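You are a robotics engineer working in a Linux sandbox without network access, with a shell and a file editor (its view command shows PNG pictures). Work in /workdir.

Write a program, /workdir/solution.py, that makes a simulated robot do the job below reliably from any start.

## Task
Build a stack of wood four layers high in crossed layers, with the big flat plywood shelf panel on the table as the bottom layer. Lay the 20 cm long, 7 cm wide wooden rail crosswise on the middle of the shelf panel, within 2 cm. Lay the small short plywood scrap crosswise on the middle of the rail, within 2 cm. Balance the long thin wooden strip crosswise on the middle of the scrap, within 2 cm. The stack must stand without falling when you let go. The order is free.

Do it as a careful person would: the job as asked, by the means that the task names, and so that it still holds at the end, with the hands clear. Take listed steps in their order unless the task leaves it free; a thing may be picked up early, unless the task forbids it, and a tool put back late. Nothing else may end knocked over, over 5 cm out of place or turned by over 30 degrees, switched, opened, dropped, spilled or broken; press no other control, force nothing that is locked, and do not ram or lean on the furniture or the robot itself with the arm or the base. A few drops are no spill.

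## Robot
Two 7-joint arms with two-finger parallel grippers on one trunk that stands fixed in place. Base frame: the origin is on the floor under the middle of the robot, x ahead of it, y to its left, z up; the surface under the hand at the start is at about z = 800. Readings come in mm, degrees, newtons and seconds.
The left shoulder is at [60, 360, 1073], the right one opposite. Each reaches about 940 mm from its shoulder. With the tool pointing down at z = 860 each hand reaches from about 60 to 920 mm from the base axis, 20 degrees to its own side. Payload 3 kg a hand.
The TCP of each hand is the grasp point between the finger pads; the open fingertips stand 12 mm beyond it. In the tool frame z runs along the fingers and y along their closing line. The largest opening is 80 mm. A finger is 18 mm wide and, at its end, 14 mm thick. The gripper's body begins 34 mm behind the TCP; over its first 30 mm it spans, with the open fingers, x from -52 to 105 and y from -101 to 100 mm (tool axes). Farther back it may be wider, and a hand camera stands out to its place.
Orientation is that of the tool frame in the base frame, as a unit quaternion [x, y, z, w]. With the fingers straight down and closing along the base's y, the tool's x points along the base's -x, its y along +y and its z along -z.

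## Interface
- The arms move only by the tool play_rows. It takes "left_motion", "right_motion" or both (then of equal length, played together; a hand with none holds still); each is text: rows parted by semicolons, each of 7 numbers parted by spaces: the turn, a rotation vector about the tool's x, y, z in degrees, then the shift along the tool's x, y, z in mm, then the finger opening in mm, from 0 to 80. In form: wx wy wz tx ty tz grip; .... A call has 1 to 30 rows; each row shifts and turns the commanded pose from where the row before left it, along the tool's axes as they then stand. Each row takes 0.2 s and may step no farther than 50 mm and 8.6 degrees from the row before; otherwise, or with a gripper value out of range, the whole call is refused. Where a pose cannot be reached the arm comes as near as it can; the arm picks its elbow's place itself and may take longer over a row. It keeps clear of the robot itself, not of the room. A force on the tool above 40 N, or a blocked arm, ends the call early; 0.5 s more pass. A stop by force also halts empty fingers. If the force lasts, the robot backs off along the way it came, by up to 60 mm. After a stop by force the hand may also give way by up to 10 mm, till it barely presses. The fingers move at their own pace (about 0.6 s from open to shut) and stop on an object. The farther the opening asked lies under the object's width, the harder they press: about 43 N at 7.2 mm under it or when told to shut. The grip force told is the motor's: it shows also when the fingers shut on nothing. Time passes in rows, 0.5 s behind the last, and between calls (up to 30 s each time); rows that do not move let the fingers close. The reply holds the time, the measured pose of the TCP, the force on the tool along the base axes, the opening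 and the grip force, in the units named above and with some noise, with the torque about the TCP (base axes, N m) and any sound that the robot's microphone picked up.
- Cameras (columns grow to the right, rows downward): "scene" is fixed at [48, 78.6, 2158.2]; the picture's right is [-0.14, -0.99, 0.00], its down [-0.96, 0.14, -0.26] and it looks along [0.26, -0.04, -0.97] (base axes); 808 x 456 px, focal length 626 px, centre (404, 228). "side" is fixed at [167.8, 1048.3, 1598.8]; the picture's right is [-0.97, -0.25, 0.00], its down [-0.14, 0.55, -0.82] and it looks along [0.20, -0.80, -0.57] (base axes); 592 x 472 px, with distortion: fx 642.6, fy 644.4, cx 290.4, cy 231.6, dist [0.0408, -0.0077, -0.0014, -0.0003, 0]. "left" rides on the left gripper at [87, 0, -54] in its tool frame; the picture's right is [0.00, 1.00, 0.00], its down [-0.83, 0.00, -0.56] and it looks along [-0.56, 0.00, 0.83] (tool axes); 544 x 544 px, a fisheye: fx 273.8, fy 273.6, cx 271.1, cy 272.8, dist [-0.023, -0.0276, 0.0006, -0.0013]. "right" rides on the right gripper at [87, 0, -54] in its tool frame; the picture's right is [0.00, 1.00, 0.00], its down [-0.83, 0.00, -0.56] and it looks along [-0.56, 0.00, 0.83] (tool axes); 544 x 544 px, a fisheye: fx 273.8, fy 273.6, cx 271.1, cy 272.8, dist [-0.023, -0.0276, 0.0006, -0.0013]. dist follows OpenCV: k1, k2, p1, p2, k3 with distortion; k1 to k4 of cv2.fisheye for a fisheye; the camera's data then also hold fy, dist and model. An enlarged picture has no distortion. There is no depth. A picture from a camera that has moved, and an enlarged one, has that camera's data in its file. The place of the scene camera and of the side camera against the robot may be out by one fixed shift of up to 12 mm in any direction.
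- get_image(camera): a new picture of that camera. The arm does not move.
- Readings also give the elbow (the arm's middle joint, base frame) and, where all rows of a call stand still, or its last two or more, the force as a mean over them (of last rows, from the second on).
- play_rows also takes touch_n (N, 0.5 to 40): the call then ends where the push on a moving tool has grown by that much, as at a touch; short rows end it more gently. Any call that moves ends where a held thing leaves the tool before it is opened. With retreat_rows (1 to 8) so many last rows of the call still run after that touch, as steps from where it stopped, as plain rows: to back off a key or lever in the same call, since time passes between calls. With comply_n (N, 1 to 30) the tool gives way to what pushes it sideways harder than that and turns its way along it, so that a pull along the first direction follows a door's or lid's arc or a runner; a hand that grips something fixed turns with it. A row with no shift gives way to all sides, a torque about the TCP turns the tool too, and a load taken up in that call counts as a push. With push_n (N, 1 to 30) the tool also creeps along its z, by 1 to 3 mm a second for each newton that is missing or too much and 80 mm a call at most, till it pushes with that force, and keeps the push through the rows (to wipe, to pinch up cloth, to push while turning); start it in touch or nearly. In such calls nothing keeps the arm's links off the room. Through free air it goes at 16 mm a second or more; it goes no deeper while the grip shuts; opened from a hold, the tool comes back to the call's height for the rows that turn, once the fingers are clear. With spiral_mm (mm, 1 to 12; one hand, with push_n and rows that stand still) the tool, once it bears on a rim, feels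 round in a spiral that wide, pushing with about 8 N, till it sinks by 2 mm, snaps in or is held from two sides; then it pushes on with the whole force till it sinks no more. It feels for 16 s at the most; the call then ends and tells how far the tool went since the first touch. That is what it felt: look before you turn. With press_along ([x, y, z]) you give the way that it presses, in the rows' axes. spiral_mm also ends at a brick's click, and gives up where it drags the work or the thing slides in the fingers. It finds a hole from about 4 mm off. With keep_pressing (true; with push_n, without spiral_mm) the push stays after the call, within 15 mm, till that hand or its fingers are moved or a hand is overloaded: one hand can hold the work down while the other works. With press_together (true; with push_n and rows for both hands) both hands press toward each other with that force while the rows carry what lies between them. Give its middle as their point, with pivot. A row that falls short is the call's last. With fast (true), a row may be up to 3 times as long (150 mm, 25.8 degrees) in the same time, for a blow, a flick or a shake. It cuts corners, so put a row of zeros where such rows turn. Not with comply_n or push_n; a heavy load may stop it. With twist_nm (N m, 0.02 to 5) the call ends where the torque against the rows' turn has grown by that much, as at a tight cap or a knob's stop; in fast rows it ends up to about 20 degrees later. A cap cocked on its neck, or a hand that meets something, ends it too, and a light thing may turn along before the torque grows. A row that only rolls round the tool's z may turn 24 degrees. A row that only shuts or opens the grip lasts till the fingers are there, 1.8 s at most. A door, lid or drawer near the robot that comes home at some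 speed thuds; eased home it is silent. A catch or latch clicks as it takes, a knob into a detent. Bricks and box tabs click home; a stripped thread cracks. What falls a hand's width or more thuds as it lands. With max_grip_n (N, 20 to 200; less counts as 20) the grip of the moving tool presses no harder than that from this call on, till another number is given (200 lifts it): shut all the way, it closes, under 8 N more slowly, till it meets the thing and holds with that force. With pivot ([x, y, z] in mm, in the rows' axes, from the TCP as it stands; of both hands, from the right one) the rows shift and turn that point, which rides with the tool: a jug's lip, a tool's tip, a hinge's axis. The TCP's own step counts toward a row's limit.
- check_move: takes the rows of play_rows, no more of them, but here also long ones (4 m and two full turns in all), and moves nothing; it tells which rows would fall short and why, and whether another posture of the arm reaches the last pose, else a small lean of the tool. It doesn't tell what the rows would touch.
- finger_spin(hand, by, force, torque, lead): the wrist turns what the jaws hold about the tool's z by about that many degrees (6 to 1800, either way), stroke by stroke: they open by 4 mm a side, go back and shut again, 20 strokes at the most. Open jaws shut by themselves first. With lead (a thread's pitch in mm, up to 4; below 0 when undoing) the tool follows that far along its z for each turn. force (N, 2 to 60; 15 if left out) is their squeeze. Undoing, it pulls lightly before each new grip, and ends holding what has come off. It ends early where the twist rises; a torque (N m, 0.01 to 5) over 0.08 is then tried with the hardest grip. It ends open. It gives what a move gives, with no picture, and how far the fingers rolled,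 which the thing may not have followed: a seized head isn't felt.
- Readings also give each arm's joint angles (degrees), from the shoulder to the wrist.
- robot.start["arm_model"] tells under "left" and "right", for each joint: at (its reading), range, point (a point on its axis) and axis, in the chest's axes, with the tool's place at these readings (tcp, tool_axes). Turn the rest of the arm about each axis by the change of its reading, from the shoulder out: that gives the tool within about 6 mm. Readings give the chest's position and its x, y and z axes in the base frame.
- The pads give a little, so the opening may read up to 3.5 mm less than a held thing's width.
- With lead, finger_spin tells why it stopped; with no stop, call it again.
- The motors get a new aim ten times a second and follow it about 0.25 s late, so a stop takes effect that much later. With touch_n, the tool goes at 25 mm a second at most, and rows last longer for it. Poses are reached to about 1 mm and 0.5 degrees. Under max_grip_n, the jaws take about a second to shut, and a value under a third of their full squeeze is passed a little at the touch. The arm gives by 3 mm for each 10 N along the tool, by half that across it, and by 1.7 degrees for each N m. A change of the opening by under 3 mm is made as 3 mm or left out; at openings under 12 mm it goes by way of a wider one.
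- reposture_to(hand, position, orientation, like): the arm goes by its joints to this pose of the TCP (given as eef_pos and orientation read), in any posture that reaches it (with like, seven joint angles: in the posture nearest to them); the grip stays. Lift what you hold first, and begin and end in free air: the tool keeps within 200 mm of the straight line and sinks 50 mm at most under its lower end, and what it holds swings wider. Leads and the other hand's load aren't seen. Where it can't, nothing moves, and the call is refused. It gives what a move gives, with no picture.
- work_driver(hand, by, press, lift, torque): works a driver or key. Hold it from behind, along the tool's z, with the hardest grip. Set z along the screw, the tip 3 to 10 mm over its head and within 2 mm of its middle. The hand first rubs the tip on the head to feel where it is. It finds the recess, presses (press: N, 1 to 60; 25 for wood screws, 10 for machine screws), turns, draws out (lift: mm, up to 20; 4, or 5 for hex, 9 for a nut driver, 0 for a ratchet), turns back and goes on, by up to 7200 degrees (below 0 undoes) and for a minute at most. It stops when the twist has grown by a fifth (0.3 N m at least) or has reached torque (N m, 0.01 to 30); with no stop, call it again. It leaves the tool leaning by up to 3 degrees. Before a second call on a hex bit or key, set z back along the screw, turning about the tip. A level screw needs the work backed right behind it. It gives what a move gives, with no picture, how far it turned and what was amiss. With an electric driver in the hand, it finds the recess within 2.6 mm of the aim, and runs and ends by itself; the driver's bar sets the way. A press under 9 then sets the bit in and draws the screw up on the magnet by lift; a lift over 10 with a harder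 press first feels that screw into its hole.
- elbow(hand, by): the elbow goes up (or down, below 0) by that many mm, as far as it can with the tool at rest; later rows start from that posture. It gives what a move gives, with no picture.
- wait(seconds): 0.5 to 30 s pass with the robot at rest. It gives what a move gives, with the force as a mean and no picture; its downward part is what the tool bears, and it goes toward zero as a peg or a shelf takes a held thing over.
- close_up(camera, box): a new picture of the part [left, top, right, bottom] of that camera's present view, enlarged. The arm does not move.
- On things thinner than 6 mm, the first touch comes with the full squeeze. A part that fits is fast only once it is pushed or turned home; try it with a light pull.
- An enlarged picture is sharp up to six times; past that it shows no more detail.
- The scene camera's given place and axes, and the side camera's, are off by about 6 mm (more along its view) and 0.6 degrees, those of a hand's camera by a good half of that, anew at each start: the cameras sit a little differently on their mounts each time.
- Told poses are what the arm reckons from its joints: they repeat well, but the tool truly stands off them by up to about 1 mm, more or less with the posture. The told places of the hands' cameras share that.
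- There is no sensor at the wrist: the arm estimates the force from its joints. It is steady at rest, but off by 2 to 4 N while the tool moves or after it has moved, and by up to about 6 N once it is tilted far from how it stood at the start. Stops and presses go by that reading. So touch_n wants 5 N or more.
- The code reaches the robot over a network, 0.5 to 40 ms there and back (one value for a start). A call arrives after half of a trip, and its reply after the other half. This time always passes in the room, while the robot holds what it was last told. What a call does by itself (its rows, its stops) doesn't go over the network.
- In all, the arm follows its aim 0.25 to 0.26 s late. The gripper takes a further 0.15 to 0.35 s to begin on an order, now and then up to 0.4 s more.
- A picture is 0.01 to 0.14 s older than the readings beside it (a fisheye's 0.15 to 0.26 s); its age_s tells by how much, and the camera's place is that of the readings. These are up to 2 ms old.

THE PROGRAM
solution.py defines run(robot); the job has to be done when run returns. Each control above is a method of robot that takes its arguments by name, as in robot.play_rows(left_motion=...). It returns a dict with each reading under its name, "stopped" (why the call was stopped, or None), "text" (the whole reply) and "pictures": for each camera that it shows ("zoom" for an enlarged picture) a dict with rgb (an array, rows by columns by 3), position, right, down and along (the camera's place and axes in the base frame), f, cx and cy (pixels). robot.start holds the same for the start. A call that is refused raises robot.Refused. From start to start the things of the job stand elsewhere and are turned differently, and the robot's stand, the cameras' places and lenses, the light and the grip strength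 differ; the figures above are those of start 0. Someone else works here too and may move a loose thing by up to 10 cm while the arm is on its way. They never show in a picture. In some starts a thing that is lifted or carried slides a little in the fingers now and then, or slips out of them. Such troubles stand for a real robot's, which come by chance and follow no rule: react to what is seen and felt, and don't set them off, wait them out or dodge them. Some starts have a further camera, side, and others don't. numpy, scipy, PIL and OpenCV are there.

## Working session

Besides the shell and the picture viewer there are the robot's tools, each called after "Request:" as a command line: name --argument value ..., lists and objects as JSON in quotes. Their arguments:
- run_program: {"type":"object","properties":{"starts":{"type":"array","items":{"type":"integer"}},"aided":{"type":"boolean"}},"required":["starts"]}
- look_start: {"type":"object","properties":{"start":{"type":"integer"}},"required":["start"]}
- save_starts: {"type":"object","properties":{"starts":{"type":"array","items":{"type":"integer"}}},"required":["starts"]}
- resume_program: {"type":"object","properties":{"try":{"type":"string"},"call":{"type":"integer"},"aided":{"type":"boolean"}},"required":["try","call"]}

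Start 0 reads:
time: 0.0
left_eef_pos: [508.0, 410.2, 1021.2]
left_orientation: [0.0, 1.0, 0.0, 0.0]
left_wrist_force: [0.0, 0.0, 0.0]
left_moment: [0.0, 0.0, 0.0]
left_finger_gap: 80.1
left_gripper_force: 0.1
left_joint angles: [-9.0, -13.0, 2.6, 140.9, 0.7, 52.0, -7.0]
left_elbow: [70.2, 358.0, 1399.1]
right_eef_pos: [479.4, -76.1, 1045.2]
right_orientation: [-0.001, 1.0, 0.0, 0.0]
right_wrist_force: [0.0, 0.0, 0.0]
right_moment: [0.0, 0.0, 0.0]
right_finger_gap: 80.1
right_gripper_force: 0.1
right_joint angles: [28.9, -5.4, 5.2, 128.9, 0.5, 56.5, 33.6]
right_elbow: [102.0, -328.0, 1395.1]
chest position: [-0.1, -0.1, 1073.0]
chest axes: [[1.0, 0.0004, 0.0], [-0.0004, 1.0, 0.0], [0.0, 0.0, 1.0]]
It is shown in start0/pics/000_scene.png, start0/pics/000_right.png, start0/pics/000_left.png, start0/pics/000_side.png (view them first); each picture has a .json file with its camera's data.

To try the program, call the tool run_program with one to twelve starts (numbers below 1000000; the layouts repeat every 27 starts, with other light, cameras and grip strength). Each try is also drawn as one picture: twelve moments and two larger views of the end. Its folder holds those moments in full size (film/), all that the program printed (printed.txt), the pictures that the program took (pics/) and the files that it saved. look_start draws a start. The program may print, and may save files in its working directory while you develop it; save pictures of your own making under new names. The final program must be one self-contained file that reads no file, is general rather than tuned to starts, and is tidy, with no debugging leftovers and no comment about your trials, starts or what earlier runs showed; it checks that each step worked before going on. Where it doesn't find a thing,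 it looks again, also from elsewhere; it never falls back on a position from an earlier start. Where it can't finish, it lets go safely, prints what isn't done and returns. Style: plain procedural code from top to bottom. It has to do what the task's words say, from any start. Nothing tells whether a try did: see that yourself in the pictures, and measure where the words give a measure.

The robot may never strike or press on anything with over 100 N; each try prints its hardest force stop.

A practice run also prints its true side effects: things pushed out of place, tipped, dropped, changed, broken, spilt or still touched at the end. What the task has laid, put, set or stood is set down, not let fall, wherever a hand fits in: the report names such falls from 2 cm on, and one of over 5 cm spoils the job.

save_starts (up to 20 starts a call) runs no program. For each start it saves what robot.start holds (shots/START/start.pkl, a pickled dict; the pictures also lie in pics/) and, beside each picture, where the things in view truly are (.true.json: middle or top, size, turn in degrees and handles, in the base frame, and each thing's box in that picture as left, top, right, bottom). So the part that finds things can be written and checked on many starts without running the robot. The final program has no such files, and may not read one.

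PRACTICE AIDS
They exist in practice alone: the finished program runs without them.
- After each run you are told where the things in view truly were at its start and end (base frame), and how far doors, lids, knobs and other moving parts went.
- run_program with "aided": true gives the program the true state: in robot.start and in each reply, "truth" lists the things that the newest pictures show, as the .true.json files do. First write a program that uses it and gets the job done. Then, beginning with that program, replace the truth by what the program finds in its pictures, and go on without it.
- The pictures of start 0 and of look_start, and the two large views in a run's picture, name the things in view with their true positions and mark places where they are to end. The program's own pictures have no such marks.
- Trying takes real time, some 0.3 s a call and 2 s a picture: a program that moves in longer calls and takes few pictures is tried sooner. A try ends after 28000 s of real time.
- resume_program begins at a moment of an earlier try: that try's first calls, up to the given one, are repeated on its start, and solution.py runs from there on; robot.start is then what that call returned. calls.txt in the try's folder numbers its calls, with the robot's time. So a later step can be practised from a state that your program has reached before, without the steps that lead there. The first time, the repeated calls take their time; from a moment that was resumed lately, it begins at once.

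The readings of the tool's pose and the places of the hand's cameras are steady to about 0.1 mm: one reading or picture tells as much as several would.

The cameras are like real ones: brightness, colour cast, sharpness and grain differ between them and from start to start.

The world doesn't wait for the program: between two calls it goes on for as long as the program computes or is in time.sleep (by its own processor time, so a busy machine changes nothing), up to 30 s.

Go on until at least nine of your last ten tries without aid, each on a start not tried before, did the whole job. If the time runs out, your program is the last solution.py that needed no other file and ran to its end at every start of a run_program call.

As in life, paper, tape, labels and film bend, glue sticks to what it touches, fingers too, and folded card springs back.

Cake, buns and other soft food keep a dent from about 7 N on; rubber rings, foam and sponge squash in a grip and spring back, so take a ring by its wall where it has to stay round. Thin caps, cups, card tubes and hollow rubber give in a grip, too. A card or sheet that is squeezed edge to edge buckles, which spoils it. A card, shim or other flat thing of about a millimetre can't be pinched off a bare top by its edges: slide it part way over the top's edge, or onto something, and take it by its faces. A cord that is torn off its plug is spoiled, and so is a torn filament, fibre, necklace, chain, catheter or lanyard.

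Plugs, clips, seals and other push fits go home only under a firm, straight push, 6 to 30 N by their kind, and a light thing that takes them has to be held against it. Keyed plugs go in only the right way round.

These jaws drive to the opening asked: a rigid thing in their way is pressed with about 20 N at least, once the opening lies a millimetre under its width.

```bash
cd /workdir; ls -laR . | head -50; for f in start0/pics/*.json; do echo $f; cat $f; echo; done; nproc; python3 -V; python3 -c "import cv2, scipy, numpy; print(cv2.__version__, scipy.__version__, numpy.__version__)"
```

```text
.:
total 16
drwxr-xr-x  4 agent agent 4096 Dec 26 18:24 .
drwxr-xr-x 22 root  root  4096 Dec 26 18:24 ..
drwxr-xr-x  2 agent agent 4096 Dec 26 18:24 pics
drwxr-xr-x  3 agent agent 4096 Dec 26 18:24 start0

./pics:
total 8
drwxr-xr-x 2 agent agent 4096 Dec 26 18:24 .
drwxr-xr-x 4 agent agent 4096 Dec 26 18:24 ..

./start0:
total 12
drwxr-xr-x 3 agent agent 4096 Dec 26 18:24 .
drwxr-xr-x 4 agent agent 4096 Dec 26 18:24 ..
drwxr-xr-x 2 agent agent 4096 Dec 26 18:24 pics

./start0/pics:
total 1844
drwxr-xr-x 2 agent agent   4096 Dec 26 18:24 .
drwxr-xr-x 3 agent agent   4096 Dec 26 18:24 ..
-rw-r--r-- 1 agent agent    270 Jan  1  1970 000_left.json
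-rw-r--r-- 1 agent agent 397164 Jan  1  1970 000_left.png
-rw-r--r-- 1 agent agent    270 Jan  1  1970 000_right.json
-rw-r--r-- 1 agent agent 417505 Jan  1  1970 000_right.png
-rw-r--r-- 1 agent agent    195 Jan  1  1970 000_scene.json
-rw-r--r-- 1 agent agent 583514 Jan  1  1970 000_scene.png
-rw-r--r-- 1 agent agent    277 Jan  1  1970 000_side.json
-rw-r--r-- 1 agent agent 459289 Jan  1  1970 000_side.png
start0/pics/000_left.json
{"position": [421.7, 410.1, 1074.8], "right": [0.002, 1.0, -0.0014], "down": [0.8273, -0.0009, 0.5618], "along": [0.5618, -0.0023, -0.8273], "f": 273.8, "cx": 271.1, "cy": 272.8, "fy": 273.6, "dist": [-0.023, -0.0276, 0.0006, -0.0013], "model": "fisheye", "age_s": 0.23}
start0/pics/000_right.json
{"position": [392.9, -76.1, 1099.3], "right": [-0.0002, 1.0, -0.0021], "down": [0.8272, 0.0014, 0.562], "along": [0.562, -0.0016, -0.8272], "f": 273.8, "cx": 271.1, "cy": 272.8, "fy": 273.6, "dist": [-0.023, -0.0276, 0.0006, -0.0013], "model": "fisheye", "age_s": 0.172}
start0/pics/000_scene.json
{"position": [48.0, 78.6, 2158.2], "right": [-0.1407, -0.9901, 0.0], "down": [-0.9565, 0.1359, -0.2582], "along": [0.2557, -0.0363, -0.9661], "f": 626.4, "cx": 404.0, "cy": 228.0, "age_s": 0.078}
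start0/pics/000_side.json
{"position": [167.8, 1048.3, 1598.8], "right": [-0.9695, -0.2452, 0.0], "down": [-0.1387, 0.5485, -0.8246], "along": [0.2022, -0.7994, -0.5658], "f": 642.6, "cx": 290.4, "cy": 231.6, "fy": 644.4, "dist": [0.0408, -0.0077, -0.0014, -0.0003, 0], "model": "radial", "age_s": 0.09}
2
Python 3.13.15
4.12.0 1.16.1 2.3.5
```

View /workdir/start0/pics/000_scene.png

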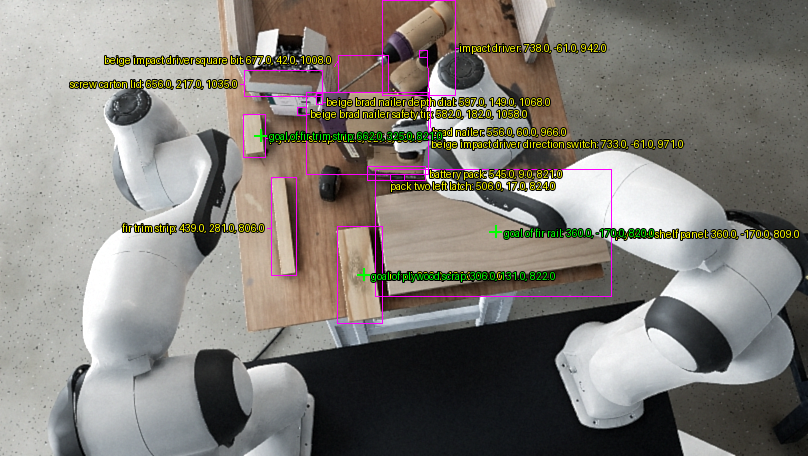

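View /workdir/start0/pics/000_right.png

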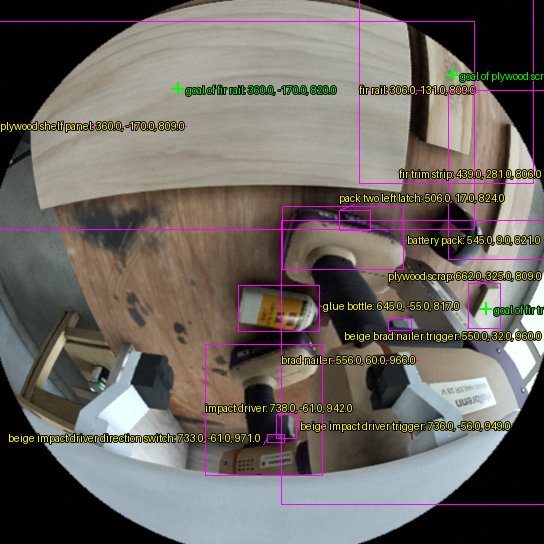

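View /workdir/start0/pics/000_left.png

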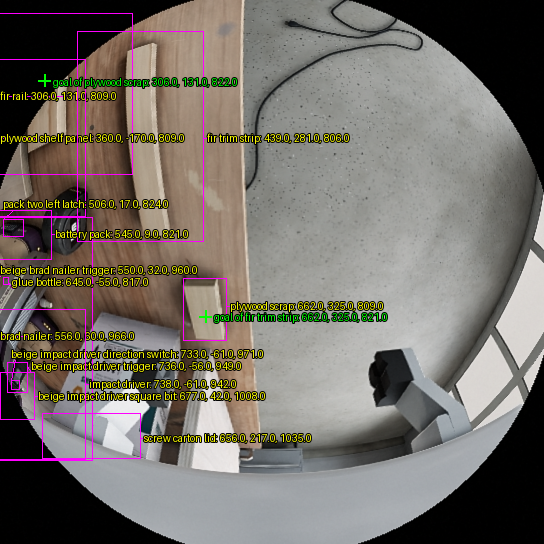

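View /workdir/start0/pics/000_side.png

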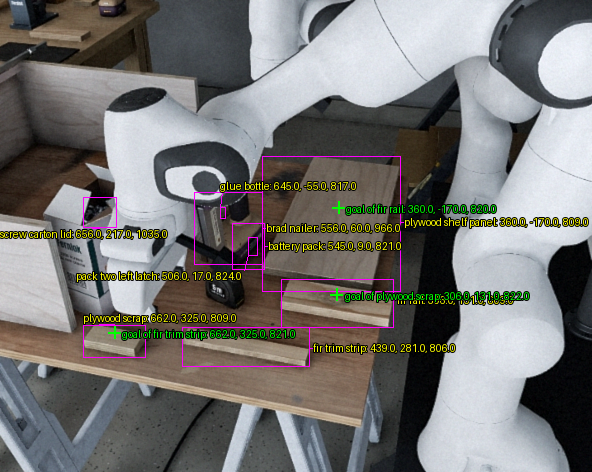

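Request:
save_starts --starts '[0,1,2,3,4,5,6,7,8,9,10,11,12,13,14,15,16,17,18,19]'

```text
shots/0: start.pkl, pics/000_scene.true.json, pics/000_right.true.json, pics/000_left.true.json, pics/000_side.true.json
shots/1: start.pkl, pics/000_scene.true.json, pics/000_right.true.json, pics/000_left.true.json, pics/000_side.true.json
shots/2: start.pkl, pics/000_scene.true.json, pics/000_right.true.json, pics/000_left.true.json, pics/000_side.true.json
shots/3: start.pkl, pics/000_scene.true.json, pics/000_right.true.json, pics/000_left.true.json, pics/000_side.true.json
shots/4: start.pkl, pics/000_scene.true.json, pics/000_right.true.json, pics/000_left.true.json, pics/000_side.true.json
shots/5: start.pkl, pics/000_scene.true.json, pics/000_right.true.json, pics/000_left.true.json, pics/000_side.true.json
shots/6: start.pkl, pics/000_scene.true.json, pics/000_right.true.json, pics/000_left.true.json, pics/000_side.true.json
shots/7: start.pkl, pics/000_scene.true.json, pics/000_right.true.json, pics/000_left.true.json, pics/000_side.true.json
shots/8: start.pkl, pics/000_scene.true.json, pics/000_right.true.json, pics/000_left.true.json, pics/000_side.true.json
shots/9: start.pkl, pics/000_scene.true.json, pics/000_right.true.json, pics/000_left.true.json, pics/000_side.true.json
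shots/10: start.pkl, pics/000_scene.true.json, pics/000_right.true.json, pics/000_left.true.json, pics/000_side.true.json
shots/11: start.pkl, pics/000_scene.true.json, pics/000_right.true.json, pics/000_left.true.json, pics/000_side.true.json
shots/12: start.pkl, pics/000_scene.true.json, pics/000_right.true.json, pics/000_left.true.json, pics/000_side.true.json
shots/13: start.pkl, pics/000_scene.true.json, pics/000_right.true.json, pics/000_left.true.json, pics/000_side.true.json
shots/14: start.pkl, pics/000_scene.true.json, pics/000_right.true.json, pics/000_left.true.json, pics/000_side.true.json
shots/15: start.pkl, pics/000_scene.true.json, pics/000_right.true.json, pics/000_left.true.json, pics/000_side.true.json
shots/16: start.pkl, pics/000_scene.true.json, pics/000_right.true.json, pics/000_left.true.json, pics/000_side.true.json
shots/17: start.pkl, pics/000_scene.true.json, pics/000_right.true.json, pics/000_left.true.json, pics/000_side.true.json
shots/18: start.pkl, pics/000_scene.true.json, pics/000_right.true.json, pics/000_left.true.json, pics/000_side.true.json
shots/19: start.pkl, pics/000_scene.true.json, pics/000_right.true.json, pics/000_left.true.json, pics/000_side.true.json
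```

```bash
cd /workdir; ls shots shots/0 shots/0/pics; cat shots/0/pics/*scene*.true.json
```

```text
shots:
0
1
10
11
12
13
14
15
16
17
18
19
2
3
4
5
6
7
8
9

shots/0:
pics
start.pkl

shots/0/pics:
000_left.json
000_left.png
000_left.true.json
000_right.json
000_right.png
000_right.true.json
000_scene.json
000_scene.png
000_scene.true.json
000_side.json
000_side.png
000_side.true.json
{"time_s": 0.0, "things": [{"name": "fir rail", "centre": [306.0, 131.0, 809.0], "size": [200.0, 70.0, 19.0], "yaw": -180.0, "tilt": 0, "foot_top_z": [800.0, 819.0], "box": [337, 226, 382, 323]}, {"name": "plywood shelf panel", "centre": [360.0, -170.0, 809.0], "size": [485.0, 222.0, 18.0], "yaw": 90.0, "tilt": 0, "foot_top_z": [800.0, 817.0], "box": [375, 169, 611, 296]}, {"name": "plywood scrap", "centre": [662.0, 325.0, 809.0], "size": [94.0, 40.0, 18.0], "yaw": -180.0, "tilt": 0, "foot_top_z": [800.0, 818.0], "box": [243, 114, 265, 157]}, {"name": "fir trim strip", "centre": [439.0, 281.0, 806.0], "size": [220.0, 30.0, 12.0], "yaw": -180.0, "tilt": 0, "foot_top_z": [800.0, 812.0], "box": [271, 177, 296, 275]}, {"name": "brad nailer", "centre": [556.0, 60.0, 966.0], "size": [237.0, 76.0, 257.0], "yaw": 78.0, "tilt": 180, "foot_top_z": [838.0, 1095.0], "box": [306, 92, 428, 174]}, {"name": "beige brad nailer trigger", "centre": [550.0, 32.0, 960.0], "moves": "slides", "axis": [-0.21, -0.98, 0.0], "now": -0.0, "shut_open": [0.0, 7.0]}, {"name": "beige impact driver square bit", "centre": [677.0, 42.0, 1008.0], "moves": "turns", "axis": [-0.51, 0.86, 0.0], "pivot": [693.0, 15.0, 1008.0], "now": 0.0, "shut_open": [0.0, 360.0], "box": [338, 55, 388, 92]}, {"name": "pack two left latch", "centre": [506.0, 17.0, 824.0], "moves": "turns", "axis": [0.21, 0.98, 0.0], "pivot": [508.0, 17.0, 810.0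], "now": -0.0, "shut_open": [0.0, 8.0], "box": [390, 174, 404, 180]}, {"name": "beige brad nailer safety tip", "centre": [582.0, 182.0, 1058.0], "moves": "slides", "axis": [-0.21, -0.98, 0.0], "now": -0.0, "shut_open": [0.0, 7.0], "box": [297, 107, 306, 115]}, {"name": "screw carton lid", "centre": [656.0, 217.0, 1035.0], "handles": [[628.0, 224.0, 1051.0]], "moves": "turns", "axis": [-0.22, -0.98, 0.0], "pivot": [696.0, 209.0, 1008.0], "now": 147.1, "shut_open": [0.0, 175.0], "box": [244, 70, 322, 96]}, {"name": "battery pack", "centre": [545.0, 9.0, 821.0], "size": [134.0, 76.0, 42.0], "yaw": 78.0, "tilt": 180, "foot_top_z": [800.0, 842.0], "box": [367, 166, 425, 180]}, {"name": "beige brad nailer depth dial", "centre": [597.0, 149.0, 1068.0], "moves": "turns", "axis": [0.21, 0.98, 0.0], "pivot": [597.0, 149.0, 1068.0], "now": 90.0, "shut_open": [0.0, 180.0], "box": [316, 93, 322, 104]}, {"name": "beige impact driver direction switch", "centre": [733.0, -61.0, 971.0], "moves": "slides", "axis": [-0.86, -0.51, 0.0], "now": 4.0, "shut_open": [-4.0, 4.0], "box": [419, 50, 427, 57]}, {"name": "beige impact driver trigger", "centre": [736.0, -56.0, 949.0], "moves": "slides", "axis": [0.51, -0.86, 0.0], "now": -0.0, "shut_open": [0.0, 7.0]}, {"name": "impact driver", "centre": [738.0, -61.0, 942.0], "size": [165.0, 76.0, 198.0], "yaw": 121.0, "tilt": 180, "foot_top_z": [843.0, 1041.0], "box": [382, 0, 455, 95]}, {"name": "glue bottle", "centre": [645.0, -55.0, 817.0], "size": [54.0, 33.0, 120.0], "yaw": -12.0, "tilt": 90, "foot_top_z": [799.0, 834.0]}]}
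```

Request:
save_starts --starts '[20,21,22,23,24,25,26,27,28,29,30,31,32,33,34,35,36,37,38,39]'

```text
shots/20: start.pkl, pics/000_scene.true.json, pics/000_right.true.json, pics/000_left.true.json, pics/000_side.true.json
shots/21: start.pkl, pics/000_scene.true.json, pics/000_right.true.json, pics/000_left.true.json, pics/000_side.true.json
shots/22: start.pkl, pics/000_scene.true.json, pics/000_right.true.json, pics/000_left.true.json, pics/000_side.true.json
shots/23: start.pkl, pics/000_scene.true.json, pics/000_right.true.json, pics/000_left.true.json, pics/000_side.true.json
shots/24: start.pkl, pics/000_scene.true.json, pics/000_right.true.json, pics/000_left.true.json, pics/000_side.true.json
shots/25: start.pkl, pics/000_scene.true.json, pics/000_right.true.json, pics/000_left.true.json, pics/000_side.true.json
shots/26: start.pkl, pics/000_scene.true.json, pics/000_right.true.json, pics/000_left.true.json, pics/000_side.true.json
shots/27: start.pkl, pics/000_scene.true.json, pics/000_right.true.json, pics/000_left.true.json, pics/000_side.true.json
shots/28: start.pkl, pics/000_scene.true.json, pics/000_right.true.json, pics/000_left.true.json, pics/000_side.true.json
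shots/29: start.pkl, pics/000_scene.true.json, pics/000_right.true.json, pics/000_left.true.json, pics/000_side.true.json
shots/30: start.pkl, pics/000_scene.true.json, pics/000_right.true.json, pics/000_left.true.json, pics/000_side.true.json
shots/31: start.pkl, pics/000_scene.true.json, pics/000_right.true.json, pics/000_left.true.json, pics/000_side.true.json
shots/32: start.pkl, pics/000_scene.true.json, pics/000_right.true.json, pics/000_left.true.json, pics/000_side.true.json
shots/33: start.pkl, pics/000_scene.true.json, pics/000_right.true.json, pics/000_left.true.json, pics/000_side.true.json
shots/34: start.pkl, pics/000_scene.true.json, pics/000_right.true.json, pics/000_left.true.json, pics/000_side.true.json
shots/35: start.pkl, pics/000_scene.true.json, pics/000_right.true.json, pics/000_left.true.json, pics/000_side.true.json
shots/36: start.pkl, pics/000_scene.true.json, pics/000_right.true.json, pics/000_left.true.json, pics/000_side.true.json
shots/37: start.pkl, pics/000_scene.true.json, pics/000_right.true.json, pics/000_left.true.json, pics/000_side.true.json
shots/38: start.pkl, pics/000_scene.true.json, pics/000_right.true.json, pics/000_left.true.json, pics/000_side.true.json
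shots/39: start.pkl, pics/000_scene.true.json, pics/000_right.true.json, pics/000_left.true.json, pics/000_side.true.json
```

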